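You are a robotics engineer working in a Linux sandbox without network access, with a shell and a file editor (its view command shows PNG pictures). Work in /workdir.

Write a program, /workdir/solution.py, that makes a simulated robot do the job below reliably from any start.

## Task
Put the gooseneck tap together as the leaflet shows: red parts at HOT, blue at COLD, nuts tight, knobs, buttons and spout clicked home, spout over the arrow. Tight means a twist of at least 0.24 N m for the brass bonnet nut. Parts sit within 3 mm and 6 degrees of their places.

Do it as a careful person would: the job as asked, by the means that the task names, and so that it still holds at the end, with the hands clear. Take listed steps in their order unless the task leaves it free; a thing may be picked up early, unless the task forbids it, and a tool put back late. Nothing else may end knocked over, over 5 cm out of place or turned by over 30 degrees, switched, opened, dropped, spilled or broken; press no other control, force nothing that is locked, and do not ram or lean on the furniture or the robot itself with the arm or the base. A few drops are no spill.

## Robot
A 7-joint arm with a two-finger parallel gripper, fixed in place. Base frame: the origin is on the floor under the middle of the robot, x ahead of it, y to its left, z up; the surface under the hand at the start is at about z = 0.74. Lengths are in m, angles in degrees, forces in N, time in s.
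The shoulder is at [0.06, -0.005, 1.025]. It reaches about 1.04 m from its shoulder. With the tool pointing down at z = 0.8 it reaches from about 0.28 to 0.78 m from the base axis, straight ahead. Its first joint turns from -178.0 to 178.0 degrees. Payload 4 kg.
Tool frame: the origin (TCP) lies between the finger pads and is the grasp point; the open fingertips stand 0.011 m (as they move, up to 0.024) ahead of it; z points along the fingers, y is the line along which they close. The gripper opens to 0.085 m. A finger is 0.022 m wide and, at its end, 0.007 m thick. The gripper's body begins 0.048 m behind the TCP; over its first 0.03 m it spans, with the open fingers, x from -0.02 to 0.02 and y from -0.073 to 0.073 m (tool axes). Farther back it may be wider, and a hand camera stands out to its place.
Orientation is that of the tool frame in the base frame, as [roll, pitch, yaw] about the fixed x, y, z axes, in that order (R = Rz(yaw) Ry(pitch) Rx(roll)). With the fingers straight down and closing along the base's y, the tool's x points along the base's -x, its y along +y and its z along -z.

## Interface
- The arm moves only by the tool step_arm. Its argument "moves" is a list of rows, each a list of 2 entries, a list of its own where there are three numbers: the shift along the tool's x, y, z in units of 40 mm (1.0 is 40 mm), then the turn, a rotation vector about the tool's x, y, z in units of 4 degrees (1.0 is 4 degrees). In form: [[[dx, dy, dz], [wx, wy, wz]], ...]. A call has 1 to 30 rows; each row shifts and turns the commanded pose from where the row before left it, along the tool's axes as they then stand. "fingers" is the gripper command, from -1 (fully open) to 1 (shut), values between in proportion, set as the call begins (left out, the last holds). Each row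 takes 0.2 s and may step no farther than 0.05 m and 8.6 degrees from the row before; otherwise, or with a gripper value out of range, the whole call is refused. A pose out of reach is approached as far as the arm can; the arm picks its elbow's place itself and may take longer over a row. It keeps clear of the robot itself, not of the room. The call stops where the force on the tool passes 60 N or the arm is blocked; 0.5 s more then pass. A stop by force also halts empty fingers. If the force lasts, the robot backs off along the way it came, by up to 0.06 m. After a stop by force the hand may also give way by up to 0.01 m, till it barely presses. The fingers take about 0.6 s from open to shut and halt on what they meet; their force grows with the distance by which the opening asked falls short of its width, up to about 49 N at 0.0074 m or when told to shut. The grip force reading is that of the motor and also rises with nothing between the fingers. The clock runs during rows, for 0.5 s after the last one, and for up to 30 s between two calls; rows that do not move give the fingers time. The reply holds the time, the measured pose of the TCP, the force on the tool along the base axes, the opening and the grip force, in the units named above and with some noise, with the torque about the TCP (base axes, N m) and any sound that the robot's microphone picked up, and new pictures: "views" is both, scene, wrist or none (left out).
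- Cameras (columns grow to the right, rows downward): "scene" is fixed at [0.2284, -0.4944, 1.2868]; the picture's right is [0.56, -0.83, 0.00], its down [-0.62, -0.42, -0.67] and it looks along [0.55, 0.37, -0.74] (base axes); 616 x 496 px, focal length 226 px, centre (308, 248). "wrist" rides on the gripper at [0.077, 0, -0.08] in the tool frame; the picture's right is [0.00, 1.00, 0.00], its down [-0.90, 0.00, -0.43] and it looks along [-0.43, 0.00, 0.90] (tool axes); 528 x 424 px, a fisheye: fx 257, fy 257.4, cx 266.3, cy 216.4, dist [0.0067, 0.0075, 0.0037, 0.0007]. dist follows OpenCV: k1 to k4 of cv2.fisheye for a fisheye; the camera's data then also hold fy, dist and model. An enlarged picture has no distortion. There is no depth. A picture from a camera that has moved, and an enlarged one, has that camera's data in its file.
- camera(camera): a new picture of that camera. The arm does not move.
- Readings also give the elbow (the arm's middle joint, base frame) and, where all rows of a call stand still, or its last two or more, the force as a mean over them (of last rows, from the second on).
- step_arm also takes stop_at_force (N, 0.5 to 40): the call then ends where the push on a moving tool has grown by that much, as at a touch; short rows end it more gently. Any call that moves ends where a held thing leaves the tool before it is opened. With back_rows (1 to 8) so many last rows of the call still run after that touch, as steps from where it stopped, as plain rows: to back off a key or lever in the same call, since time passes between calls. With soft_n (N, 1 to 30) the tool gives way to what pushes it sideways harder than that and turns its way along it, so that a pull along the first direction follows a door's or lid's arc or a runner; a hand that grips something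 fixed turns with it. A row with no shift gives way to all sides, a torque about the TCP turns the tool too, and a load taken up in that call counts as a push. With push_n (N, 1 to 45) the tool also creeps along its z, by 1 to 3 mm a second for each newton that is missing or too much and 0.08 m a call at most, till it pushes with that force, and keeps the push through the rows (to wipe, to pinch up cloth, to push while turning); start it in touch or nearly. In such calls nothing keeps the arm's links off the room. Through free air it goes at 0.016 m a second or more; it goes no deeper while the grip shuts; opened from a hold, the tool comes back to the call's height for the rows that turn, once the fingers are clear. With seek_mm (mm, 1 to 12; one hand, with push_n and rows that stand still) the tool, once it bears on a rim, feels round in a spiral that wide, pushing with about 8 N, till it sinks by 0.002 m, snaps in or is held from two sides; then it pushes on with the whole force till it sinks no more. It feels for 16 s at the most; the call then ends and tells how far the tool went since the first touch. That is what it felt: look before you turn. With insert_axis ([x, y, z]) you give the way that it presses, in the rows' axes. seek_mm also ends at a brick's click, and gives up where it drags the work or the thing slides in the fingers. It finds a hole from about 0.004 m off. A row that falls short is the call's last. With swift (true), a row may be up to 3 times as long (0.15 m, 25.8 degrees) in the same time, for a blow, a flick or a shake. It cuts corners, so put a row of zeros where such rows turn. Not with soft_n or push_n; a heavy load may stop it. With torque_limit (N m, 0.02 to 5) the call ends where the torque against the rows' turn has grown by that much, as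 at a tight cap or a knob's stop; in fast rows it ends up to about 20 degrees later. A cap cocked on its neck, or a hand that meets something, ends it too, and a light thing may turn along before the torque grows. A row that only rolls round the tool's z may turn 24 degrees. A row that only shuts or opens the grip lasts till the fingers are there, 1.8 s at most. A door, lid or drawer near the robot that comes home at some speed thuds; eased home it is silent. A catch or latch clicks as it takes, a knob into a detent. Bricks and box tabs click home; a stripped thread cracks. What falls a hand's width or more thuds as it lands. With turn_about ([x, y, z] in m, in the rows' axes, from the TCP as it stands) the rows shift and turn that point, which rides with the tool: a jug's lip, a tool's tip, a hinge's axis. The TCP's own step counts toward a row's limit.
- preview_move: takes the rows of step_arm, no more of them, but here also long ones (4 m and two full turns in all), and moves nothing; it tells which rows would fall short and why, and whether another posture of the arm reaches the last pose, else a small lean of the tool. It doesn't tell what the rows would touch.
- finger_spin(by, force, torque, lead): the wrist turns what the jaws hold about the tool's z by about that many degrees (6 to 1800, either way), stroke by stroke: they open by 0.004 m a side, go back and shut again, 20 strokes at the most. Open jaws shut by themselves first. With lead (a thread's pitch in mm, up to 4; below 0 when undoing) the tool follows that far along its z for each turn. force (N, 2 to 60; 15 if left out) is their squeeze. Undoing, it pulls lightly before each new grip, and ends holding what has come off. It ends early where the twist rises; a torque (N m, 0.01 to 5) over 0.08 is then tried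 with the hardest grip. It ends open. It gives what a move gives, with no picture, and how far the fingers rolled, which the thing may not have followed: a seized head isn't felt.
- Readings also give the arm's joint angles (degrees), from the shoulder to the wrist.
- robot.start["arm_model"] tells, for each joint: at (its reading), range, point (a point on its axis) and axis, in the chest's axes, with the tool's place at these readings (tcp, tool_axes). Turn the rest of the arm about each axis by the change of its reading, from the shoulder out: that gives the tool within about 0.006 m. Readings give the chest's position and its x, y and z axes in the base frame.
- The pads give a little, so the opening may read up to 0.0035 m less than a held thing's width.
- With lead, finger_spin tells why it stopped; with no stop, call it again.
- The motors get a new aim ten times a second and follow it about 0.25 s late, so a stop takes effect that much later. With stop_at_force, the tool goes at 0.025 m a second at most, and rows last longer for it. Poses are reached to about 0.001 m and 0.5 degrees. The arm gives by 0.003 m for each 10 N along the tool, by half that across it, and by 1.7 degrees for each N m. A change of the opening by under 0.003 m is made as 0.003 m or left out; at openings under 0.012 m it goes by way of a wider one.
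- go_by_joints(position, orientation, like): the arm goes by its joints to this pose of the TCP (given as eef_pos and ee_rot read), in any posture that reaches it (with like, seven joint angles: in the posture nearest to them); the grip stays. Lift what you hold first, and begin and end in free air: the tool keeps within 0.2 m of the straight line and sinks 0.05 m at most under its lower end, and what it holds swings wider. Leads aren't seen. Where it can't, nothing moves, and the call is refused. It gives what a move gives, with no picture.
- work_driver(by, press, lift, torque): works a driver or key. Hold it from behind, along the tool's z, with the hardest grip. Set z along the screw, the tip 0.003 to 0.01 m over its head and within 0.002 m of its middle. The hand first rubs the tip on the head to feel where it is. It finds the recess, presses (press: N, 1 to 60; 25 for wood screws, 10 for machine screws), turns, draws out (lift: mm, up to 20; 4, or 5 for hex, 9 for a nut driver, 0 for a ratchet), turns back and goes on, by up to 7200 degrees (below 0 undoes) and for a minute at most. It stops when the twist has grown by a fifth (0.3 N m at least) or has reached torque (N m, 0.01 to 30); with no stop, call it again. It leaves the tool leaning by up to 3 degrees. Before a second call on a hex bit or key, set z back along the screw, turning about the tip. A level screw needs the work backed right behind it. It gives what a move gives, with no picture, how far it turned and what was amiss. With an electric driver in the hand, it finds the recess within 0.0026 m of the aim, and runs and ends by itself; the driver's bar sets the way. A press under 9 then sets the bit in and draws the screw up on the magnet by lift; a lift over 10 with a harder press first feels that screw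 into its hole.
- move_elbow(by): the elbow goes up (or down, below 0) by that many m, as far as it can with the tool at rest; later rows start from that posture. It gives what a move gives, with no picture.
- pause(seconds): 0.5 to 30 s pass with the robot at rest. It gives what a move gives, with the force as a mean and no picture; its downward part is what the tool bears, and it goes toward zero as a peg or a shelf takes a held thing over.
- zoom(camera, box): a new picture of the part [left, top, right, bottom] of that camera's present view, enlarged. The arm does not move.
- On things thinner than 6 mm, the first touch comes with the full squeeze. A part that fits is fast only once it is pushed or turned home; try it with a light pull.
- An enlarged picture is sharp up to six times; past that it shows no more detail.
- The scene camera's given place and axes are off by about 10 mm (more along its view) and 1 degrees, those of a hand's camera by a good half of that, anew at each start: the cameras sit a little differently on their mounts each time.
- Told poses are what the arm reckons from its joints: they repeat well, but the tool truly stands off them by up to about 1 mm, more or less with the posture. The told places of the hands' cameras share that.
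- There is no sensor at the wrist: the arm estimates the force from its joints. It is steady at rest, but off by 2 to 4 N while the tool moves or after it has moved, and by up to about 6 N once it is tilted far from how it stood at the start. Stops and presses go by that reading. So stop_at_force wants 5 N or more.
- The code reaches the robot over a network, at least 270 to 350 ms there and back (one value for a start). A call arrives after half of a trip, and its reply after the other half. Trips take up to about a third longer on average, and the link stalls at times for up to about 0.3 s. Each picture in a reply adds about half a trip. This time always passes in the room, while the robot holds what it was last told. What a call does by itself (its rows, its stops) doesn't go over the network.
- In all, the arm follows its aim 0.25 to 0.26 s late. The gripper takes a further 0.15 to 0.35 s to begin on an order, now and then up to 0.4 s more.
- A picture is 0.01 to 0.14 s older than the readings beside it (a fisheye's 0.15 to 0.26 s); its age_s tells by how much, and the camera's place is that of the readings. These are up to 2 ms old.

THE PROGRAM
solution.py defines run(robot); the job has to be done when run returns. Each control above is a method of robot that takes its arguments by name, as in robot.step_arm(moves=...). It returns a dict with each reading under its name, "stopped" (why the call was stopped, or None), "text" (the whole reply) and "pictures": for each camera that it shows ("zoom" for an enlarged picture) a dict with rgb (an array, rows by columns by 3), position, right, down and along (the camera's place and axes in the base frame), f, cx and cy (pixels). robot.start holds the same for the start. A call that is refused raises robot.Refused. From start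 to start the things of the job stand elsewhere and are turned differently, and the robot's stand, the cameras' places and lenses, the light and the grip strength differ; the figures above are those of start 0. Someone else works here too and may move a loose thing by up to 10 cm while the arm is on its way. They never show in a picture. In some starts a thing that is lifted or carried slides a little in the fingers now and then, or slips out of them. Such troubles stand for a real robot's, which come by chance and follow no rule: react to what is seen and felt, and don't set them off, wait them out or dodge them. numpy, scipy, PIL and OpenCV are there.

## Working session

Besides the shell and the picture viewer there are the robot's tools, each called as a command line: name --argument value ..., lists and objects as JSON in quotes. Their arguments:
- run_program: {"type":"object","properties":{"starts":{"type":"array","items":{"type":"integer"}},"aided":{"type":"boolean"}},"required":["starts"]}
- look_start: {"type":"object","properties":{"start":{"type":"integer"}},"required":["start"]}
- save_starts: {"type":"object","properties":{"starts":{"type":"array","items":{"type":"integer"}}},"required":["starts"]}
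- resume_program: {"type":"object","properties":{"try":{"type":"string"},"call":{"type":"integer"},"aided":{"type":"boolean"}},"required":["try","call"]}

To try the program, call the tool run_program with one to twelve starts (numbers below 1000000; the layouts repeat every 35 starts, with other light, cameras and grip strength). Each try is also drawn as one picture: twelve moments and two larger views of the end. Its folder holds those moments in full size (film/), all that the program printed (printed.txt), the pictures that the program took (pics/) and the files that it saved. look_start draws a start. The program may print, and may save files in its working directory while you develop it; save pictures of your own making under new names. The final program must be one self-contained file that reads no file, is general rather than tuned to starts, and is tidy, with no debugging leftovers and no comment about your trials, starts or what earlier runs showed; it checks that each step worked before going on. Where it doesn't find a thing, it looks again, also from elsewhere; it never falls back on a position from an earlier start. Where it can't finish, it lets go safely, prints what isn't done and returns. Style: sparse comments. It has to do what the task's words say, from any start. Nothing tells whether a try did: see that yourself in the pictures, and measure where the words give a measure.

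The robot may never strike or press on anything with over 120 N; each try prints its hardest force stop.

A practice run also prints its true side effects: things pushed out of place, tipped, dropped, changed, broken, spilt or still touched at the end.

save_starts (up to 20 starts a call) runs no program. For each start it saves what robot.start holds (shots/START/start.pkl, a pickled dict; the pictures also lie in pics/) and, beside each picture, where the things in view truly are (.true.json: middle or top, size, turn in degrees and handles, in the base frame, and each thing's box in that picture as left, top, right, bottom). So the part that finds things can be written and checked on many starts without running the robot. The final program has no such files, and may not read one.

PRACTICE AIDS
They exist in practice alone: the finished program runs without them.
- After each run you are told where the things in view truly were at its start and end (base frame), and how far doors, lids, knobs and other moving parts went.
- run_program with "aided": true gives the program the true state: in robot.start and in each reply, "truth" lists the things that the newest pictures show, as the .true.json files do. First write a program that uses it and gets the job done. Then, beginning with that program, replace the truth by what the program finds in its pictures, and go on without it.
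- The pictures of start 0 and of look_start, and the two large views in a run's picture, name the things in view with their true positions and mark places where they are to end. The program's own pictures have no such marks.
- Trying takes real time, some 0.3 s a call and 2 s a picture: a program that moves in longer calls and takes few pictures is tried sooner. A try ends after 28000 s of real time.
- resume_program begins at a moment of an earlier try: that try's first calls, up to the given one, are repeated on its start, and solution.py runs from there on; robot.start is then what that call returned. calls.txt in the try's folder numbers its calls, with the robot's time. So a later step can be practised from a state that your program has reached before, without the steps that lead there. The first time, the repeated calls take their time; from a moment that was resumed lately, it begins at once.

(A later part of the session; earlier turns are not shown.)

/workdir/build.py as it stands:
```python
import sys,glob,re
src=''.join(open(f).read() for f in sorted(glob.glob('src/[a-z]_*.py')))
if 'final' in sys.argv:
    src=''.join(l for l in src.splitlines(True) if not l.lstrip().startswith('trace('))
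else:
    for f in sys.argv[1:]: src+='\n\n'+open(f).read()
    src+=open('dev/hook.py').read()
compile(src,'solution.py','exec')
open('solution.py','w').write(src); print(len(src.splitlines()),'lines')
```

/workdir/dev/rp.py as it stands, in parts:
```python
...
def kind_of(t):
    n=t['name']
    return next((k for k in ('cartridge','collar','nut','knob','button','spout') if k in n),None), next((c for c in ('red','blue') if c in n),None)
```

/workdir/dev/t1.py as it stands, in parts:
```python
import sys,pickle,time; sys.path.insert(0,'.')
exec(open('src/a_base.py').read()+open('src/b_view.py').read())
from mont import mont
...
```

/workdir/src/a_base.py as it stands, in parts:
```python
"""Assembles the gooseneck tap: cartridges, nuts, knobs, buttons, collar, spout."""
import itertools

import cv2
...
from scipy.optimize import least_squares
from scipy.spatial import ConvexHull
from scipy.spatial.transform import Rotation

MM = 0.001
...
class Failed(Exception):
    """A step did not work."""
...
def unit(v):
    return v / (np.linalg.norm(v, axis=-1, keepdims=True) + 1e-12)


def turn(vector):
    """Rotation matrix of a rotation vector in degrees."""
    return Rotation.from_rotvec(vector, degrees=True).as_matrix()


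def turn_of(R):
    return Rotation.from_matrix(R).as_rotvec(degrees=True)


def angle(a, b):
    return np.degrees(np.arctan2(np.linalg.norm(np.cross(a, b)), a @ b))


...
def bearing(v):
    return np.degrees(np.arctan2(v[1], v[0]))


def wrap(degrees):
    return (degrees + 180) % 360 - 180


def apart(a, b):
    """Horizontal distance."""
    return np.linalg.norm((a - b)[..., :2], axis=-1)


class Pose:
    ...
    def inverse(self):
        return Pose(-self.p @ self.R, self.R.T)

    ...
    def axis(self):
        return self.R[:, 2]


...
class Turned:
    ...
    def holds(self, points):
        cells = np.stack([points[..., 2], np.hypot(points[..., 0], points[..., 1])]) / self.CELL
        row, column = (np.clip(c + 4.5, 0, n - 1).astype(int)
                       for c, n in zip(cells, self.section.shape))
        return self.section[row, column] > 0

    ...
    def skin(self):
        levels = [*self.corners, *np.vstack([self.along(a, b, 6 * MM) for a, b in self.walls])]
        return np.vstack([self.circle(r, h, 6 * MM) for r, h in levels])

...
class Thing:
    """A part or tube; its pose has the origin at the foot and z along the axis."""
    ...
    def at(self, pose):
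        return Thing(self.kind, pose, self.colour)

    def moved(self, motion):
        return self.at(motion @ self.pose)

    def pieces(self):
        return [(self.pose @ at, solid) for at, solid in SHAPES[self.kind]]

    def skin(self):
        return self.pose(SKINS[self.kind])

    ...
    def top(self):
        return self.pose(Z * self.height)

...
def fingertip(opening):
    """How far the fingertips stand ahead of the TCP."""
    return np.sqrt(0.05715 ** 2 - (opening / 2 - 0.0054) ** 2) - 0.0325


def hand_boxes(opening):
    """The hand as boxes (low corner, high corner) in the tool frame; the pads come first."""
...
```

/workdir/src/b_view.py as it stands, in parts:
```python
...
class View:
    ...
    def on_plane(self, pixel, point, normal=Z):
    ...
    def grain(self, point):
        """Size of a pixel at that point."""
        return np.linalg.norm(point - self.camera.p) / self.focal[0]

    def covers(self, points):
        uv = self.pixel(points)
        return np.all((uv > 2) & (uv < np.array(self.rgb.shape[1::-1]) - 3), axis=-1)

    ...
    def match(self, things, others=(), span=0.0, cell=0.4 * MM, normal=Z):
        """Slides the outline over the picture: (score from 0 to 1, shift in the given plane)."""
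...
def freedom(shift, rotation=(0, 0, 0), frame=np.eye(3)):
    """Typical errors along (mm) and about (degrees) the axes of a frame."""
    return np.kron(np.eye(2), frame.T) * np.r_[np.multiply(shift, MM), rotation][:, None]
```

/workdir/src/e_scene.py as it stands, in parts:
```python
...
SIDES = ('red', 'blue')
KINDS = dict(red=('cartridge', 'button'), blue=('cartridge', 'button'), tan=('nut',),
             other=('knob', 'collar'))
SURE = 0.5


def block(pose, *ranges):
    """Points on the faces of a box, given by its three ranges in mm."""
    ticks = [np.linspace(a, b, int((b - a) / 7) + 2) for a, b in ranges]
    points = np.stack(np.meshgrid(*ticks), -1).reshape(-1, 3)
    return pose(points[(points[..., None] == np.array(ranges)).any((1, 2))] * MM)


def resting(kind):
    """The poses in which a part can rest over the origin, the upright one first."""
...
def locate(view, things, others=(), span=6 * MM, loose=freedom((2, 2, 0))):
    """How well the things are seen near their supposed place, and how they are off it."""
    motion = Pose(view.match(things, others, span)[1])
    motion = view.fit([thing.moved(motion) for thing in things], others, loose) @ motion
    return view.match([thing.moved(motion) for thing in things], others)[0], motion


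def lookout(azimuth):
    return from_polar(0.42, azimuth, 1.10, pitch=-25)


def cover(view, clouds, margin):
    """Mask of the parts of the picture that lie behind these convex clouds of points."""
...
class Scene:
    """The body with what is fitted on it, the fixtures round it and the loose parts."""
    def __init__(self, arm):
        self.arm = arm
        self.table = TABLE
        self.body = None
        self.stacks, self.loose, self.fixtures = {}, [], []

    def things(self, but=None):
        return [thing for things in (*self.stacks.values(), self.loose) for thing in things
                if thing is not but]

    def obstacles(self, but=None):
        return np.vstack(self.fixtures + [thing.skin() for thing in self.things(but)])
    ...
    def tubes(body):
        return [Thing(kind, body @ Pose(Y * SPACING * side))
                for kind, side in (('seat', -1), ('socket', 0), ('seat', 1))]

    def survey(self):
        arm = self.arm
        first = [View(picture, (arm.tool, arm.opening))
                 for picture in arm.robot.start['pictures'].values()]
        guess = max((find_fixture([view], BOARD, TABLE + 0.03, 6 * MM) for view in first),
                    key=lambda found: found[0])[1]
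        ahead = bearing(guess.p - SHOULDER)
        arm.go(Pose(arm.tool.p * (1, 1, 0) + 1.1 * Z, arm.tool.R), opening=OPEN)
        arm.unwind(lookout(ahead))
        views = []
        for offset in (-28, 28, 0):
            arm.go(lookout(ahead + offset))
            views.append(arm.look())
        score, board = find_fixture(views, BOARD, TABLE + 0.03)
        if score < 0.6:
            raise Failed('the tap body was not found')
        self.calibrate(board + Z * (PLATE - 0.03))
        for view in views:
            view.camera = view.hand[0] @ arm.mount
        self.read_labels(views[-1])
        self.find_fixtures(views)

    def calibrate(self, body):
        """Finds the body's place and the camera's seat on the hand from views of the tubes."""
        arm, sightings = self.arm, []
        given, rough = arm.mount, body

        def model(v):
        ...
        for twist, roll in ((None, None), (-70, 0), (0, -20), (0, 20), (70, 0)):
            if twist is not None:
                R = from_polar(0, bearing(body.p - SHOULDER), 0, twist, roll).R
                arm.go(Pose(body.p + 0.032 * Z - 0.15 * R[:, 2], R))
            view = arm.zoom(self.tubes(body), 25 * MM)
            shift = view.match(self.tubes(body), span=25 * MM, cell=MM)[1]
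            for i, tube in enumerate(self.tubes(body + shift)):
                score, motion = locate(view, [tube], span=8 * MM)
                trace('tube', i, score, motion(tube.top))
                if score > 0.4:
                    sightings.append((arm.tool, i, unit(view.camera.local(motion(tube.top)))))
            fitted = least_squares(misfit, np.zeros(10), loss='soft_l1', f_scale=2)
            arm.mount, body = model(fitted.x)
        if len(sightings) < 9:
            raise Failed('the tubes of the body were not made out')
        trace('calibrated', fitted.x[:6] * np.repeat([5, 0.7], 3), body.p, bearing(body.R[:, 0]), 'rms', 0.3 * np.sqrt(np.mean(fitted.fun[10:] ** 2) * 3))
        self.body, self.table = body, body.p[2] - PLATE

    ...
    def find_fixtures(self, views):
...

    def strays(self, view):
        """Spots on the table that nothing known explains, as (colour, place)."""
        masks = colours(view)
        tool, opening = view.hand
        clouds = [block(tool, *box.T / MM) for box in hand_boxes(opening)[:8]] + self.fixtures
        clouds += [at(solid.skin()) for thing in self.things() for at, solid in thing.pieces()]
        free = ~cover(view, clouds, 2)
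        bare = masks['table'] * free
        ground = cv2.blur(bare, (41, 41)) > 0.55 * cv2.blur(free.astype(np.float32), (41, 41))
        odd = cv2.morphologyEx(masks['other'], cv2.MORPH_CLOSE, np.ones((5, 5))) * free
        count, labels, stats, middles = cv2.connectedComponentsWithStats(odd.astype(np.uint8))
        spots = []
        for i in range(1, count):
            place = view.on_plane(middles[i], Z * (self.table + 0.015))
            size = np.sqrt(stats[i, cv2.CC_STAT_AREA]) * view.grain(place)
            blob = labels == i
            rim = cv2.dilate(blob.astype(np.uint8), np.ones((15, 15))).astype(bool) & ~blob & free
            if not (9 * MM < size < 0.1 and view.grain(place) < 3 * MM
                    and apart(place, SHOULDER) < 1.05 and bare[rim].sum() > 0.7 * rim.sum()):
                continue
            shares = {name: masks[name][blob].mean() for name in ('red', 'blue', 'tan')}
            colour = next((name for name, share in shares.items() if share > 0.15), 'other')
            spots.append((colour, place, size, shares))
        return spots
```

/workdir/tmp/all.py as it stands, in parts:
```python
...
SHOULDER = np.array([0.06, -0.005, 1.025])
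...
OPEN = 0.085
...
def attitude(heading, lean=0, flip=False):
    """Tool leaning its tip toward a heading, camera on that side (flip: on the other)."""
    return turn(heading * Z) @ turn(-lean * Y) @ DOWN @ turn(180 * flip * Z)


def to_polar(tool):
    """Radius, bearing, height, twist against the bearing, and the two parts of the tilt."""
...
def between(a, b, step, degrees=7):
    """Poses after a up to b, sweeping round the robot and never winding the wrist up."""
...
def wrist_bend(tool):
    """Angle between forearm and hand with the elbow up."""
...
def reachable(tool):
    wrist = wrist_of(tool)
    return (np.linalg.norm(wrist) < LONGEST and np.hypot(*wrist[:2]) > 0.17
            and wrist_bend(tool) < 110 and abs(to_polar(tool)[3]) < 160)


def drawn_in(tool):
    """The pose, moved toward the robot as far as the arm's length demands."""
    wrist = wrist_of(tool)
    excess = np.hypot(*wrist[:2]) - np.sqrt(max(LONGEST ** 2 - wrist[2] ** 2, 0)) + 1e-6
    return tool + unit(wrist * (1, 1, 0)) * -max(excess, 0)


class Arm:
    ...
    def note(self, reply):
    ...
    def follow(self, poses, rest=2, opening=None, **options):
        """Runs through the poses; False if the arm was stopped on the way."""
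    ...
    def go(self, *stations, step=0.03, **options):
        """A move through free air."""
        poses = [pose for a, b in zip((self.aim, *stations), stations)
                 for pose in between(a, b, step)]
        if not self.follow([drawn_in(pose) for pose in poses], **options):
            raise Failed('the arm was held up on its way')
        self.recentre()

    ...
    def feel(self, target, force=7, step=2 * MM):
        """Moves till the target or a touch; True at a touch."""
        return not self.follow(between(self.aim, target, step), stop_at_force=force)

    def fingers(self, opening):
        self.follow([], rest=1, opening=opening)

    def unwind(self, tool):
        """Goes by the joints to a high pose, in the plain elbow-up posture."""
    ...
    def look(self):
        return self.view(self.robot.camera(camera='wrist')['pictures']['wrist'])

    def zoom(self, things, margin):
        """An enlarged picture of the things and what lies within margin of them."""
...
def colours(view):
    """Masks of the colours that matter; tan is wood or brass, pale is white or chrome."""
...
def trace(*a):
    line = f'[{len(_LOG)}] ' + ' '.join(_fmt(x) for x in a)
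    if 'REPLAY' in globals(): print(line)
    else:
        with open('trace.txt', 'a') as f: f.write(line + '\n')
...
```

```bash
cd /workdir && python3 - <<'E'
s=open('src/a_base.py').read()
s=s.replace("from scipy.spatial import ConvexHull\n","from scipy.spatial import ConvexHull, cKDTree\n")
s=s.replace("import itertools\n","from collections import Counter\n")
open('src/a_base.py','w').write(s)
s=open('src/e_scene.py').read()
s=s[:s.index("    def strays(self, view):")]
s=s.replace('''SURE = 0.5
''','''STEPS = [(kind, side) for kind in ('cartridge', 'nut', 'knob', 'button') for side in SIDES]
STEPS += [('collar', None), ('spout', None)]
SURE = 0.5


def colour_of(kind, side):
    return side if kind in KINDS['red'] else None
''')
s=s.replace('''    def things(self, but=None):
        return [thing for things in (*self.stacks.values(), self.loose) for thing in things
                if thing is not but]

    def obstacles(self, but=None):''','''    def things(self, but=()):
        return [thing for things in (*self.stacks.values(), self.loose) for thing in things
                if thing not in but]

    def obstacles(self, but=()):''')
s=s.replace('''        self.find_fixtures(views)

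''','''        self.find_fixtures(views)
        for offset in (0, -28, 28):
            if self.missing():
                arm.go(lookout(bearing(self.body.p - SHOULDER) + offset))
                self.scan()

''')
s=s.replace("                trace('tube', i, score, motion(tube.top))\n","")
s+='''    def missing(self):
        wanted = Counter((kind, colour_of(kind, side)) for kind, side in STEPS)
        return wanted - Counter((thing.kind, thing.colour) for thing in self.things())

    def scan(self):
        """Brings the list of loose parts up to date with what is seen from here."""
        view = self.arm.look()
        masks = colours(view)
        for part in list(self.loose):
            if view.covers(part.skin()).all() and part.kind != 'spout':
                if masks['other'][cover(view, [part.skin()], 0)].mean() < 0.07:
                    trace('gone', part, part.pose.p)
                    self.loose.remove(part)
        if ('spout', None) in self.missing():
            self.find_spout()
        tried = []
        while self.missing():
            spots = [(colour, place) for colour, place in self.strays(view, masks)
                     if all(apart(place, other) > 12 * MM for other in tried)
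                     and any(kind in KINDS[colour] and shade in (None, colour)
                             for kind, shade in self.missing())]
            if not spots:
                break
            colour, place = min(spots, key=lambda spot: view.grain(spot[1]))
            tried.append(place)
            self.identify(colour, place)

    def strays(self, view, masks):
        """Spots on the table that nothing known explains, as (colour, place)."""
        tool, opening = view.hand
        clouds = [block(tool, *box.T / MM) for box in hand_boxes(opening)[:8]] + self.fixtures
        clouds += [at(solid.skin()) for thing in self.things() for at, solid in thing.pieces()]
        free = ~cover(view, clouds, 2)
        odd = cv2.morphologyEx(masks['other'], cv2.MORPH_CLOSE, np.ones((5, 5))) * free
        count, labels, stats, middles = cv2.connectedComponentsWithStats(odd.astype(np.uint8))
        for i in range(1, count):
            place = view.on_plane(middles[i], Z * (self.table + 0.015))
            size = np.sqrt(stats[i, cv2.CC_STAT_AREA]) * view.grain(place)
            if 12 * MM < size < 0.1 and view.grain(place) < 2.6 * MM:
                blob = labels == i
                rim = (cv2.dilate(blob.astype(np.uint8), np.ones((15, 15))) > blob) & free
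                if masks['table'][rim].sum() > 0.7 * rim.sum():
                    yield next((name for name in ('red', 'blue', 'tan')
                                if masks[name][blob].mean() > 0.15), 'other'), place

    def identify(self, colour, place):
        """Takes a close look at a spot, and lists the part that lies there."""
        ground = Pose([*place[:2], self.table])
        view = self.arm.zoom([Thing('collar', ground)], 25 * MM)
        others = [thing for thing in self.things() if apart(thing.middle, place) < 0.2]
        parts = [Thing(kind, ground @ pose, colour_of(kind, colour))
                 for kind in KINDS[colour] for pose in resting(kind)]
        score, part = best_seen(view, [p for p in parts if abs(p.pose.axis[2]) > 0.99], others)
        if score < 0.62:
            score, part = best_seen(view, parts, others)
        trace('identify', colour, place[:2], part, score, part.pose.p, angle(part.pose.axis, Z))
        if score > SURE and all(np.linalg.norm(thing.middle - part.middle) > 15 * MM
                                for thing in others):
            twins = [p for p in self.loose if (p.kind, p.colour) == (part.kind, part.colour)]
            if twins and (part.kind, part.colour) not in self.missing():
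                self.loose.remove(min(twins, key=lambda p: apart(p.middle, place)))
            self.loose.append(part)

    def find_spout(self):
        foot = Pose(self.stand.p - 26 * MM * Z, self.body.R)
        parts = [Thing('spout', foot @ Pose(R=turn(yaw * Z))) for yaw in range(0, 360, 6)]
        if self.arm.view(self.arm.wide).covers(parts[0].skin()).mean() > 0.6:
            score, part = best_seen(self.arm.zoom(parts[:1], 0.03), parts, ())
            trace('spout', score, part.pose.p, bearing(part.pose.R[:, 0]), angle(part.pose.axis, Z))
            if score > 0.4:
                self.loose.append(part)

    def revisit(self, part, span):
        """Measures a loose part anew; forgets it if it is no longer there."""
        view = self.arm.zoom([part], span + 4 * MM)
        others = [thing for thing in self.things([part]) if apart(thing.middle, part.middle) < 0.2]
        score, motion = locate(view, [part], others, span, play(part))
        trace('revisit', part, score, (motion(part.middle) - part.middle) / MM)
        if score < 0.4:
            self.loose.remove(part)
            raise Failed(f'the {part} is no longer where it was')
        part.pose = motion @ part.pose
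'''
s=s.replace('''def lookout(azimuth):''','''def play(part):
    """How a resting part may be off its supposed pose."""
    if part.kind == 'spout':
        return freedom((2, 2, 0.5), (0.7, 0.7, 3))
    return freedom((2, 2, 0), (0, 0, 5))


def best_seen(view, parts, others):
    """The one of these guesses that the picture shows, set right: (score, part)."""
    rough = [view.match([part], others, 22 * MM, 0.8 * MM) for part in parts]
    found = []
    for i in np.argsort([-score for score, _ in rough])[:4]:
        part = parts[i].moved(Pose(rough[i][1]))
        score, motion = locate(view, [part], others, 2 * MM, play(part))
        found.append((score, part.moved(motion)))
    return max(found, key=lambda pair: pair[0])


def lookout(azimuth):''')
s=s.replace("        self.body = None\n","        self.body = self.stand = None\n")
open('src/e_scene.py','w').write(s)
E
cat > src/f_plan.py <<'E'


# ---------------------------------------------------------------- keeping clear

CORNERS = np.indices((2, 2, 2)).reshape(3, -1).T


class Room:
    """The space that the things on the table leave for the hand and what it holds."""

    def __init__(self, scene, opening, held=None, but=()):
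        self.points, self.table = scene.obstacles(but), scene.table
        self.boxes = hand_boxes(opening)
        self.corners = self.boxes[:, CORNERS, range(3)]
        self.load = held.skin()[::3] if held else None
        self.tree = cKDTree(self.points)

    def gaps(self, tool):
        """How near each box of the hand, and the load, come to anything."""
        local = tool.local(self.points)
        local = local[(abs(local - (0.02, 0, -0.15)) < (0.11, 0.115, 0.21)).all(1)]
        beyond = np.maximum(self.boxes[:, :1] - local, local - self.boxes[:, 1:]).clip(0)
        gaps = np.sqrt((beyond ** 2).sum(-1).min(1, initial=1))
        gaps[4:] = np.minimum(gaps, tool(self.corners)[..., 2].min(1) - self.table)[4:]
        load = 1 if self.load is None else self.tree.query(tool(self.load))[0].min()
        return np.r_[gaps, load]

    def crowding(self, tools):
        gaps = np.min([self.gaps(drawn_in(tool)) for tool in tools], axis=0)
        return (np.sum((1 - gaps / 0.03).clip(0) ** 2) + 5 * (1 - gaps.min() / 0.008).clip(0)
                + 50 * (gaps.min() < 1.5 * MM))

    def way_out(self, tool):
        """Back along the fingers or straight up, whichever leaves more room."""
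        return min((-tool.axis, Z), key=lambda way: sum(
            self.crowding([tool + way * d]) for d in np.arange(0.02, 0.17, 0.025)))


def strain(tool):
    """Upright, untwisted poses with the wrist well bent are the cheapest."""
    return (angle(tool.axis, -Z) / 12 + (to_polar(tool)[3] / 120) ** 2
            + max(0, 1 - wrist_bend(tool) / 15))


def cheapest(options, crowding, extra=lambda option: 0):
    """The best of some tuples that begin with a tool pose: (cost, option)."""
    best = np.inf, None
    rated = [(strain(option[0]) + extra(option), option) for option in options
             if reachable(option[0])]
    for cost, option in sorted(rated, key=lambda pair: pair[0]):
        if cost < best[0]:
            best = min(best, (cost + crowding(*option), option), key=lambda pair: pair[0])
    return best


# Width between the pads, and height of their lowest corner over the part's foot, in mm.
GRIPS = dict(cartridge=(9, 27.5), nut=(36, 3), knob=(46, 8), button=(24, 7), collar=(50, 3),
             spout=(19, 91))


def grasps(part):
    """Tool poses that hold an upright part so that it can be fitted."""
    width, floor = np.multiply(GRIPS[part.kind], MM)
    if part.kind == 'spout':
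        arch = bearing(part.pose.R[:, 0])
        return [Pose(part.pose(Z * floor), attitude(arch + side * off, lean, True))
                for side in (-1, 1) for off in range(70, 200, 10) for lean in (40, 47, 54)]
    tools = []
    for lean in range(0, 46, 5):
        aside = 7.7 * MM * np.tan(np.radians(lean))
        point = part.pose.p + Z * (floor + (11 * MM - aside) * np.sin(np.radians(lean)))
        for heading in range(0, 360, 10):
            R = attitude(heading, lean)
            tools.append(Pose(point - R @ [-aside, 0, fingertip(width)], R))
    return tools
E
cat > src/g_job.py <<'E'


# ---------------------------------------------------------------- the job

# Height of each part's foot over the plate, in mm: when set on, and when home.
HEIGHTS = dict(cartridge=(2, 2), nut=(18, 12), knob=(31, 29.3), button=(56, 55), collar=(0, 0),
               spout=(4, 4))
SLACK = 20 * MM
NUT_TORQUE = 0.42


class Job:
    def __init__(self, robot):
        self.arm = Arm(robot)
        self.scene = Scene(self.arm)
        self.held = None

    def travel(self, goal, opening=None):
        """Goes to the goal by the lowest way that is free."""
        arm, start = self.arm, self.arm.aim
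        room = Room(self.scene, max(arm.opening, opening or 0), self.held)
        ways = [(start, Room(self.scene, arm.opening, self.held).way_out(start)),
                (goal, room.way_out(goal))]
        lowest = self.scene.table + (0.03 if apart(start.p, goal.p) < 0.05 else 0.09)
        for level in np.arange(max(lowest, min(start.p[2], goal.p[2])), 1.13, 0.02):
            up, over = (tool + way * max(level - tool.p[2], 0) / way[2] for tool, way in ways)
            if all(room.gaps(drawn_in(tool)).min() > 15 * MM for tool in between(up, over, 0.02)):
                break
        if up.p[2] > start.p[2]:
            arm.go(up, rest=0)
        arm.go(over, goal, opening=opening)

    def straighten_arm(self):
        joints = self.arm.reply['joint angles']
        trace('joints', joints)
        if joints[5] < 10 or abs(joints[4]) > 80 or abs(joints[2]) > 60:
            high = lookout(bearing(self.arm.aim.p - SHOULDER))
            self.travel(high)
            self.arm.unwind(high)

    def find(self, kind, colour):
        """The loose parts of that kind; if none is known, the table is searched."""
        scene = self.scene
        ahead = bearing(scene.body.p - SHOULDER)
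        for offset in (0, -28, 28, -14, 14, 42, -42, None):
            parts = [part for part in scene.loose if (part.kind, part.colour) == (kind, colour)]
            if parts:
                return parts
            if offset is not None:
                self.travel(lookout(ahead + offset), OPEN)
                scene.scan()
        raise Failed(f'no {Thing(kind, Pose(), colour)} was found')

    def seat(self, kind, side, home=False):
        """The pose of a part on the body."""
        return self.scene.stacks[side][0].pose + Z * HEIGHTS[kind][home] * MM

    def plan_grasp(self, part, side):
        opening = GRIPS[part.kind][0] * MM + SLACK
        room = Room(self.scene, opening, but=[part])
        there = Room(self.scene, opening, but=[part, *self.scene.stacks[side]])
        onto = self.seat(part.kind, side) @ part.pose.inverse()

        def crowding(tool):
            cost = room.crowding([tool + tool.axis * -d for d in (0, 0.025, 0.05, 0.08)]
                                 + [tool + Z * d for d in (0.025, 0.05)])
            if part.kind == 'spout':
                tool = onto @ tool
                cost += there.crowding([tool, tool + tool.axis * -0.04, tool + Z * 0.04])
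                cost += 50 * (not reachable(tool))
            return cost

        def extra(option):
            if part.kind != 'spout':
                return 0
            off = abs(wrap(bearing(option[0].axis) - bearing(part.pose.R[:, 0])))
            return abs(angle(option[0].axis, -Z) - 47) / 6 + 5 * (off > 125)

        cost, option = cheapest([(tool,) for tool in grasps(part)], crowding, extra)
        return cost, part, option and option[0]

    def pick(self, kind, side):
        arm, scene = self.arm, self.scene
        self.straighten_arm()
        parts = self.find(kind, colour_of(kind, side))
        cost, part, tool = min((self.plan_grasp(part, side) for part in parts),
                               key=lambda plan: plan[0])
        if not part.upright:
            raise Failed(f'the {part} has fallen over')
        if cost > 50:
            raise Failed(f'there is no room to take the {part}')
        trace('pick', part, part.pose.p, 'cost', cost, to_polar(tool)[3:].round(0))
        width = GRIPS[kind][0] * MM
        back = tool.axis * -0.06
        grip, planned = tool + -part.middle, part.middle
        self.travel(tool + back, width + SLACK)
        scene.scan()
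        if part not in scene.loose:
            raise Failed(f'the {part} has been moved')
        scene.revisit(part, 15 * MM)
        if apart(part.middle, planned) > 10 * MM:
            raise Failed(f'the {part} has been moved')
        try:
            arm.go(grip + part.middle + back * 0.85, rest=0)
            if arm.feel(grip + part.middle, 9, 5 * MM):
                raise Failed('the fingers met something')
            scene.revisit(part, 5 * MM)
            if np.linalg.norm((grip + part.middle).p - arm.tool.p) > MM:
                arm.go(grip + part.middle)
            arm.fingers(0)
            trace('gripped', arm.opening / MM, arm.reply['joint angles'])
            if abs(arm.opening - width + MM) > 3 * MM:
                raise Failed(f'the fingers did not close on the {part}')
        except Failed:
            arm.fingers(width + SLACK)
            arm.go(arm.aim + back)
            raise
        scene.loose.remove(part)
        self.held = part.moved(arm.tool.inverse())
        self.measure_held(arm.zoom([part], 5 * MM))
        arm.go(arm.aim + Z * 0.05, step=0.015, rest=0)

    def measure_held(self, view, others=()):
        """Finds how the part sits in the fingers now; it may have slid or swung."""
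        tool = self.arm.tool
        part = self.held.moved(tool)
        loose = freedom((2, 0.5, 2), (0.3, 3, 0.3), tool.R)
        score, motion = locate(view, [part], others, 1.5 * MM, loose)
        trace('held', part, score, tool.R.T @ (motion(part.middle) - part.middle) / MM, tool.R.T @ turn_of(motion.R))
        if score < 0.4:
            raise Failed(f'the {part} is not seen in the fingers')
        self.held = part.moved(tool.inverse() @ motion)

    def insert(self, side):
        """Lowers the held part onto its place and lets go of it."""
        arm, scene, kind = self.arm, self.scene, self.held.kind
        stack = scene.stacks[side]
        seat = self.seat(kind, side)
        lift = Z * (max(thing.top[2] for thing in stack) + 8 * MM - seat.p[2])
        room = Room(scene, arm.opening + 12 * MM, self.held, but=stack)

        def hover(tool):
            return tool + lift + unit(tool.R[:, 0] * (1, 1, 0)) * -0.045 * (kind != 'spout')

        yaws = range(0, 360, 360 if kind == 'spout' else 10)
        seats = [seat @ Pose(R=turn(yaw * Z)) for yaw in yaws]
        cost, plan = cheapest(
            [(seat @ self.held.pose.inverse(), seat) for seat in seats],
            lambda tool, _: room.crowding([tool, hover(tool), tool + tool.axis * -0.04])
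            + 50 * (not reachable(tool + lift)))
        if cost > 50:
            raise Failed(f'there is no room to fit the {self.held}')
        tool, seat = plan
        trace('insert', self.held, 'cost', cost, to_polar(tool)[3:].round(0))
        self.travel(hover(tool))
        view = arm.zoom([self.held.moved(arm.tool), *stack], 5 * MM)
        self.measure_held(view, stack)
        score, motion = locate(view, stack, [self.held.moved(arm.tool)], 3 * MM)
        trace('target', score, (motion(seat.p) - seat.p) / MM, arm.reply['joint angles'])
        if score < 0.35:
            raise Failed('the place is not seen')
        tool = motion @ seat @ self.held.pose.inverse()
        arm.go(tool + lift, step=0.015)
        touched = arm.feel(tool + Z * -4 * MM)
        high = arm.tool(self.held.pose.p)[2] - seat.p[2]
        trace('inserted', touched, high / MM, (arm.tool.p - tool.p) / MM)
        if high > 2.5 * MM:
            arm.go(tool + lift)
            raise Failed(f'the {self.held} did not go in')
        part, self.held = self.held.at(seat), None
        stack.append(part)
        arm.fingers(arm.opening + 14 * MM)
        arm.go(arm.aim + tool.axis * -0.06, step=0.015)
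        self.confirm(side)

    def confirm(self, side):
        """Checks that the top part of a stack is seen where it belongs."""
        *below, part = self.scene.stacks[side]
        view = self.arm.zoom([part], 12 * MM)
        score, motion = locate(view, [part], below, 3 * MM, play(part))
        off = motion(part.middle) - part.middle
        trace('confirm', part, score, off / MM, turn_of(motion.R))

    def over(self, side, point, opening, yaws=range(0, 360, 10)):
        """The best upright tool pose with the fingertips round a point of a stack."""
        room = Room(self.scene, opening, but=self.scene.stacks[side])
        tools = [(Pose(point, attitude(yaw)),) for yaw in yaws]
        cost, plan = cheapest(tools, lambda tool: room.crowding([tool, tool + Z * 0.04]))
        if cost > 50:
            raise Failed('there is no room over the body')
        return plan[0]

    def tighten(self, side):
        arm, nut = self.arm, self.scene.stacks[side][-1]
        width, floor = np.multiply(GRIPS['nut'], MM)
        tool = self.over(side, nut.pose(Z * (floor + fingertip(width))), width + SLACK)
        self.travel(tool + Z * 0.03, width + SLACK)
        if arm.feel(tool, 9, 5 * MM):
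            raise Failed('the fingers met something')
        for _ in range(3):
            arm.note(arm.robot.finger_spin(by=1800, force=15, torque=NUT_TORQUE, lead=1.5))
            arm.aim = arm.tool
            trace('spin', (arm.tool.p - tool.p) / MM, [l for l in arm.reply['text'].splitlines() if 'roll' in l or 'twist' in l], arm.reply['joint angles'])
            if 'torque asked' in arm.reply['text']:
                break
        else:
            raise Failed('the nut does not get tight')
        nut.pose = self.seat('nut', side, home=True)
        arm.follow(between(arm.aim, arm.aim + Z * 0.06, 0.02))

    def press(self, tool):
        """Pushes down from a touch near that pose, harder and harder, till it clicks."""
        arm, clicks = self.arm, self.arm.clicks
        idle = np.array(arm.reply['wrist_force'])
        arm.feel(tool + Z * -6 * MM)
        touch = arm.aim
        trace('touch', (touch.p - tool.p) / MM)
        while arm.clicks == clicks and touch.p[2] - arm.aim.p[2] < 0.05:
            push = arm.reply['wrist_force'][2] - idle[2]
            if push > 49 or not arm.follow(between(arm.aim, arm.aim + Z * -4 * MM, 2 * MM)):
                break
        trace('pressed', arm.clicks - clicks, (arm.tool.p - tool.p) / MM, 'deep', (touch.p[2] - arm.aim.p[2]) / MM, np.array(arm.reply['wrist_force']) - idle)
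        arm.follow(between(arm.aim, touch, 6 * MM), rest=1)
        return arm.clicks > clicks

    def click_in(self, side):
        arm, part = self.arm, self.scene.stacks[side][-1]
        opening = 22 * MM if part.kind == 'knob' else 0
        tool = self.over(side, part.top + Z * fingertip(opening), opening)
        self.travel(tool + Z * 0.03, opening)
        arm.go(tool + Z * 5 * MM)
        clicked = self.press(tool)
        arm.go(tool + Z * 0.04)
        if not clicked:
            raise Failed(f'the {part} did not click home')
        part.pose = self.seat(part.kind, side, home=True)

    def click_spout(self):
        arm, spout = self.arm, self.scene.stacks[None][-1]
        self.straighten_arm()
        tool = Pose(spout.pose(Z * 0.132), attitude(bearing(-spout.pose.R[:, 0])))
        self.travel(tool + Z * 0.075, 0.045)
        self.confirm(None)
        if arm.feel(tool, 9, 5 * MM):
            raise Failed('the fingers met something')
        arm.fingers(0)
        self.confirm(None)
        clicked = self.press(tool)
        arm.fingers(0.045)
        arm.go(tool + Z * 0.075)
        if not clicked:
            raise Failed('the spout did not click home')

    def fit(self, kind, side):
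        for attempt in range(4):
            try:
                if self.scene.stacks[side][-1].kind != kind:
                    if not self.held:
                        self.pick(kind, side)
                    self.insert(side)
                if kind == 'nut':
                    self.tighten(side)
                elif kind in ('knob', 'button'):
                    self.click_in(side)
                elif kind == 'spout':
                    self.click_spout()
                return self.confirm(side)
            except Failed as problem:
                print(f'{kind}: {problem}')
                trace('PROBLEM', problem)
                if isinstance(problem, Dropped):
                    self.held = None
                    self.arm.fingers(0.05)
                    self.scene.scan()
        raise Failed(f'the {kind} is not fitted')


def run(robot):
    job = Job(robot)
    try:
        job.scene.survey()
        for kind, side in STEPS:
            job.fit(kind, side)
        job.travel(lookout(bearing(job.scene.body.p - SHOULDER)), OPEN)
        job.arm.look()
        print('The tap is assembled.')
    except Failed as problem:
        print(problem)
E
python3 build.py && cat > dev/t8.py <<'E'
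exec(open('dev/rp.py').read())
# planner dry test on recorded layouts
D=pickle.load(open('tmp/D.pkl','rb'))
for s,d in D.items():
    job=Job.__new__(Job); sc=job.scene=Scene(None); sc.fixtures=d['fix']; sc.body=Pose(*d['body']); a,b,c=sc.tubes(sc.body); sc.stacks={'red':[a],'blue':[c],None:[b]}
    for t in d['truth']:
        k,col=kind_of(t)
        if k=='spout': sc.loose.append(Thing(k,Pose((np.array(t['centre'])-0.0517*sc.body.R[:,0])*(1,1,0)+0.744*Z,sc.body.R)))
        elif k: sc.loose.append(Thing(k,Pose(np.array(t['centre'])*(1,1,0)+0.74*Z),col))
    o=[]; t0=time.time()
    for k,side in STEPS:
        ps=[p for p in sc.loose if (p.kind,p.colour)==(k,colour_of(k,side))]
        cost,p,tool=min((job.plan_grasp(p,side) for p in ps),key=lambda x:x[0])
        o.append(f'{k[:3]} {cost:.1f} l{angle(tool.axis,-Z):.0f} t{to_polar(tool)[3]:.0f}' if tool else k+' NONE')
        if k=='spout' and tool: o.append(f'off{wrap(bearing(tool.axis)-bearing(p.pose.R[:,0])):.0f}')
        sc.loose.remove(p); sc.stacks[side].append(p.at(job.seat(k,side,True)))
    print(s,' | '.join(o),round(time.time()-t0))
E
python3 dev/t8.py
```

```text
1299 lines
0 car 0.0 l0 t5 | car 0.8 l10 t4 | nut 0.0 l0 t-0 | nut 0.0 l0 t1 | kno 0.0 l0 t-2 | kno 1.9 l15 t-78 | but 0.0 l0 t3 | but 0.0 l0 t1 | col 0.4 l5 t-1 | spo 5.5 l47 t140 | off100 3
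1 car 0.2 l0 t-44 | car 0.8 l10 t-2 | nut 0.0 l0 t3 | nut 0.1 l0 t-3 | kno 0.0 l0 t-2 | kno 0.8 l5 t-48 | but 0.0 l0 t-1 | but 0.0 l0 t-2 | col 0.0 l0 t-4 | spo 5.0 l47 t111 | off80 1
2 car 0.0 l0 t0 | car 0.0 l0 t-3 | nut 0.0 l0 t-4 | nut 1.7 l20 t-2 | kno 0.0 l0 t3 | kno 0.0 l0 t-5 | but 0.0 l0 t-5 | but 0.0 l0 t5 | col 6.9 l15 t156 | spo 5.0 l47 t108 | off80 4
3 car 0.0 l0 t2 | car 0.8 l10 t-3 | nut 0.0 l0 t-4 | nut 0.4 l0 t64 | kno 0.0 l0 t1 | kno 0.0 l0 t-2 | but 0.0 l0 t-5 | but 0.0 l0 t1 | col 0.0 l0 t-4 | spo 4.7 l47 t-98 | off-110 1
4 car 0.0 l0 t-1 | car 0.4 l5 t3 | nut 0.1 l0 t7 | nut 1.0 l0 t-21 | kno 0.0 l0 t2 | kno 0.0 l0 t-4 | but 0.0 l0 t2 | but 0.0 l0 t-4 | col 1.6 l0 t120 | spo 5.1 l47 t129 | off110 3
5 car 1.7 l20 t5 | car 0.0 l0 t-3 | nut 0.0 l0 t1 | nut 0.0 l0 t2 | kno 0.0 l0 t1 | kno 0.6 l0 t15 | but 0.0 l0 t3 | but 0.4 l0 t-11 | col 0.0 l0 t-2 | spo 5.3 l47 t124 | off90 2
6 car 0.0 l0 t24 | car 0.0 l0 t-4 | nut 0.0 l0 t3 | nut 0.5 l0 t5 | kno 0.1 l0 t28 | kno 0.1 l0 t-36 | but 0.0 l0 t-5 | but 0.0 l0 t-3 | col 0.1 l0 t41 | spo 4.6 l47 t-100 | off-120 2
7 car 0.8 l10 t1 | car 0.0 l0 t1 | nut 0.0 l0 t-0 | nut 0.0 l0 t-4 | kno 0.0 l0 t-12 | kno 1.5 l0 t118 | but 0.0 l0 t-2 | but 0.0 l0 t3 | col 0.0 l0 t-5 | spo 4.7 l47 t-98 | off-110 2
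8 car 0.1 l0 t2 | car 0.8 l10 t3 | nut 0.0 l0 t-11 | nut 0.9 l10 t-27 | kno 0.0 l0 t2 | kno 0.0 l0 t4 | but 0.0 l0 t-1 | but 0.0 l0 t-2 | col 0.0 l0 t-2 | spo 5.3 l47 t129 | off100 1
9 car 0.8 l10 t-2 | car 0.0 l0 t-0 | nut 0.1 l0 t-16 | nut 2.3 l25 t-11 | kno 0.0 l0 t0 | kno 0.7 l0 t-95 | but 0.0 l0 t5 | but 0.0 l0 t1 | col 0.1 l0 t43 | spo 4.7 l47 t-98 | off-110 2
10 car 0.0 l0 t-3 | car 0.0 l0 t4 | nut 0.0 l0 t4 | nut 0.8 l0 t65 | kno 0.0 l0 t-0 | kno 0.0 l0 t-2 | but 0.0 l0 t-3 | but 0.0 l0 t-2 | col 1.7 l20 t25 | spo 5.3 l47 t124 | off90 2
19 car 0.0 l0 t9 | car 2.2 l25 t24 | nut 0.0 l0 t-5 | nut 0.0 l0 t-5 | kno 0.0 l0 t-1 | kno 0.1 l0 t-24 | but 0.0 l0 t-2 | but 0.0 l0 t-0 | col 0.0 l0 t-3 | spo 5.4 l47 t147 | off120 1
```

run_program --starts '[0,2,19]' --aided true

```text
start 0: the program ran to its end; ended at 666 s after 245 calls; force stops 0; side effects: nf trim is still touched; picture: runs/019_start0/film.png
truly, at the start (base frame, m): red cartridge middle [0.474, 0.106, 0.766], turned 160.0 degrees; blue cartridge middle [0.816, 0.075, 0.766], turned -67.0 degrees; chrome spout collar middle [0.739, -0.243, 0.756], turned 83.0 degrees; brass bonnet nut middle [0.57, 0.182, 0.748], turned -159.0 degrees; brass bonnet nut middle [0.611, 0.084, 0.748], turned 141.0 degrees; white tap knob middle [0.59, -0.483, 0.755], turned -81.0 degrees; white tap knob middle [0.433, -0.608, 0.755], turned 152.0 degrees; red index button middle [0.546, 0.055, 0.747], turned 90.0 degrees; blue index button middle [0.51, -0.015, 0.747], turned -134.0 degrees; gooseneck spout middle [0.667, -0.55, 0.835], turned -90.0 degrees
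truly, at the end (base frame, m): chrome spout collar middle [0.738, -0.243, 0.806], turned 82.0 degrees; brass bonnet nut middle [0.61, -0.351, 0.81], turned 132.0 degrees; brass bonnet nut middle [0.61, -0.148, 0.81], turned 112.0 degrees; white tap knob middle [0.61, -0.351, 0.835], turned -1.0 degrees; white tap knob middle [0.61, -0.148, 0.835], turned -158.0 degrees; red index button middle [0.61, -0.148, 0.852], turned 70.0 degrees; blue index button middle [0.61, -0.351, 0.852], turned -164.0 degrees; gooseneck spout middle [0.667, -0.55, 0.835], turned -90.0 degrees; leaflet middle [0.961, -0.226, 0.873], turned -85.0 degrees
nut: the part slipped out of the fingers
collar: there is no room to fit the collar
collar: there is no room to fit the collar
collar: there is no room to fit the collar
collar: there is no room to fit the collar
the collar is not fitted

start 2: the program ran to its end; ended at 581 s after 183 calls; force stops 0; side effects: none; picture: runs/019_start2/film.png
truly, at the start (base frame, m): red cartridge middle [0.741, 0.115, 0.766], turned 146.0 degrees; blue cartridge middle [0.461, 0.252, 0.766], turned -30.0 degrees; chrome spout collar middle [0.683, 0.036, 0.756], turned 173.0 degrees; brass bonnet nut middle [0.808, 0.302, 0.748], turned -44.0 degrees; brass bonnet nut middle [0.475, 0.177, 0.748], turned 155.0 degrees; white tap knob middle [0.417, -0.234, 0.755], turned -81.0 degrees; white tap knob middle [0.446, -0.394, 0.755], turned -68.0 degrees; red index button middle [0.616, 0.25, 0.747], turned 85.0 degrees; blue index button middle [0.56, 0.233, 0.747], turned 157.0 degrees; gooseneck spout middle [0.666, -0.35, 0.835], turned -90.0 degrees
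truly, at the end (base frame, m): red cartridge middle [0.61, 0.052, 0.818], turned 128.0 degrees; blue cartridge middle [0.611, -0.152, 0.818], turned -51.0 degrees; chrome spout collar middle [0.683, 0.036, 0.756], turned 173.0 degrees; brass bonnet nut middle [0.61, -0.152, 0.81], turned -82.0 degrees; brass bonnet nut middle [0.61, 0.052, 0.81], turned 141.0 degrees; white tap knob middle [0.61, 0.052, 0.835], turned -41.0 degrees; white tap knob middle [0.446, -0.394, 0.755], turned -68.0 degrees; red index button middle [0.616, 0.25, 0.747], turned 85.0 degrees; blue index button middle [0.56, 0.233, 0.747], turned 157.0 degrees; gooseneck spout middle [0.666, -0.35, 0.835], turned -90.0 degrees; leaflet middle [0.971, 0.062, 0.873], turned -91.0 degrees
knob: the part slipped out of the fingers
knob: the part slipped out of the fingers
knob: the part slipped out of the fingers
knob: the part slipped out of the fingers
the knob is not fitted

start 19: the program ran to its end; ended at 88 s after 48 calls; force stops 0; side effects: none; picture: runs/019_start19/film.png
truly, at the start (base frame, m): red cartridge middle [0.374, 0.562, 0.766], turned -64.0 degrees; blue cartridge middle [0.399, 0.751, 0.766], turned -27.0 degrees; chrome spout collar middle [0.554, 0.202, 0.756], turned 74.0 degrees; brass bonnet nut middle [0.357, 0.626, 0.748], turned -72.0 degrees; brass bonnet nut middle [0.441, 0.37, 0.748], turned -9.0 degrees; white tap knob middle [0.699, 0.152, 0.755], turned -72.0 degrees; white tap knob middle [0.668, 0.002, 0.755], turned 130.0 degrees; blue index button middle [0.238, 0.487, 0.747], turned 85.0 degrees; gooseneck spout middle [0.86, 0.224, 0.835], turned -45.0 degrees
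truly, at the end (base frame, m): red cartridge middle [0.39, 0.533, 0.753], turned -102.0 degrees; blue cartridge middle [0.399, 0.751, 0.766], turned -27.0 degrees; chrome spout collar middle [0.554, 0.202, 0.756], turned 74.0 degrees; brass bonnet nut middle [0.357, 0.626, 0.748], turned -72.0 degrees; brass bonnet nut middle [0.441, 0.37, 0.748], turned -9.0 degrees; white tap knob middle [0.699, 0.152, 0.755], turned -72.0 degrees; white tap knob middle [0.668, 0.002, 0.755], turned 130.0 degrees; red index button middle [0.275, 0.657, 0.747], turned 65.0 degrees; blue index button middle [0.238, 0.487, 0.747], turned 85.0 degrees; gooseneck spout middle [0.86, 0.224, 0.835], turned -45.0 degrees; leaflet middle [0.921, 0.57, 0.873], turned -51.0 degrees
cartridge: the part slipped out of the fingers
cartridge: the red cartridge has fallen over
cartridge: the red cartridge has fallen over
cartridge: the red cartridge has fallen over
the cartridge is not fitted
```

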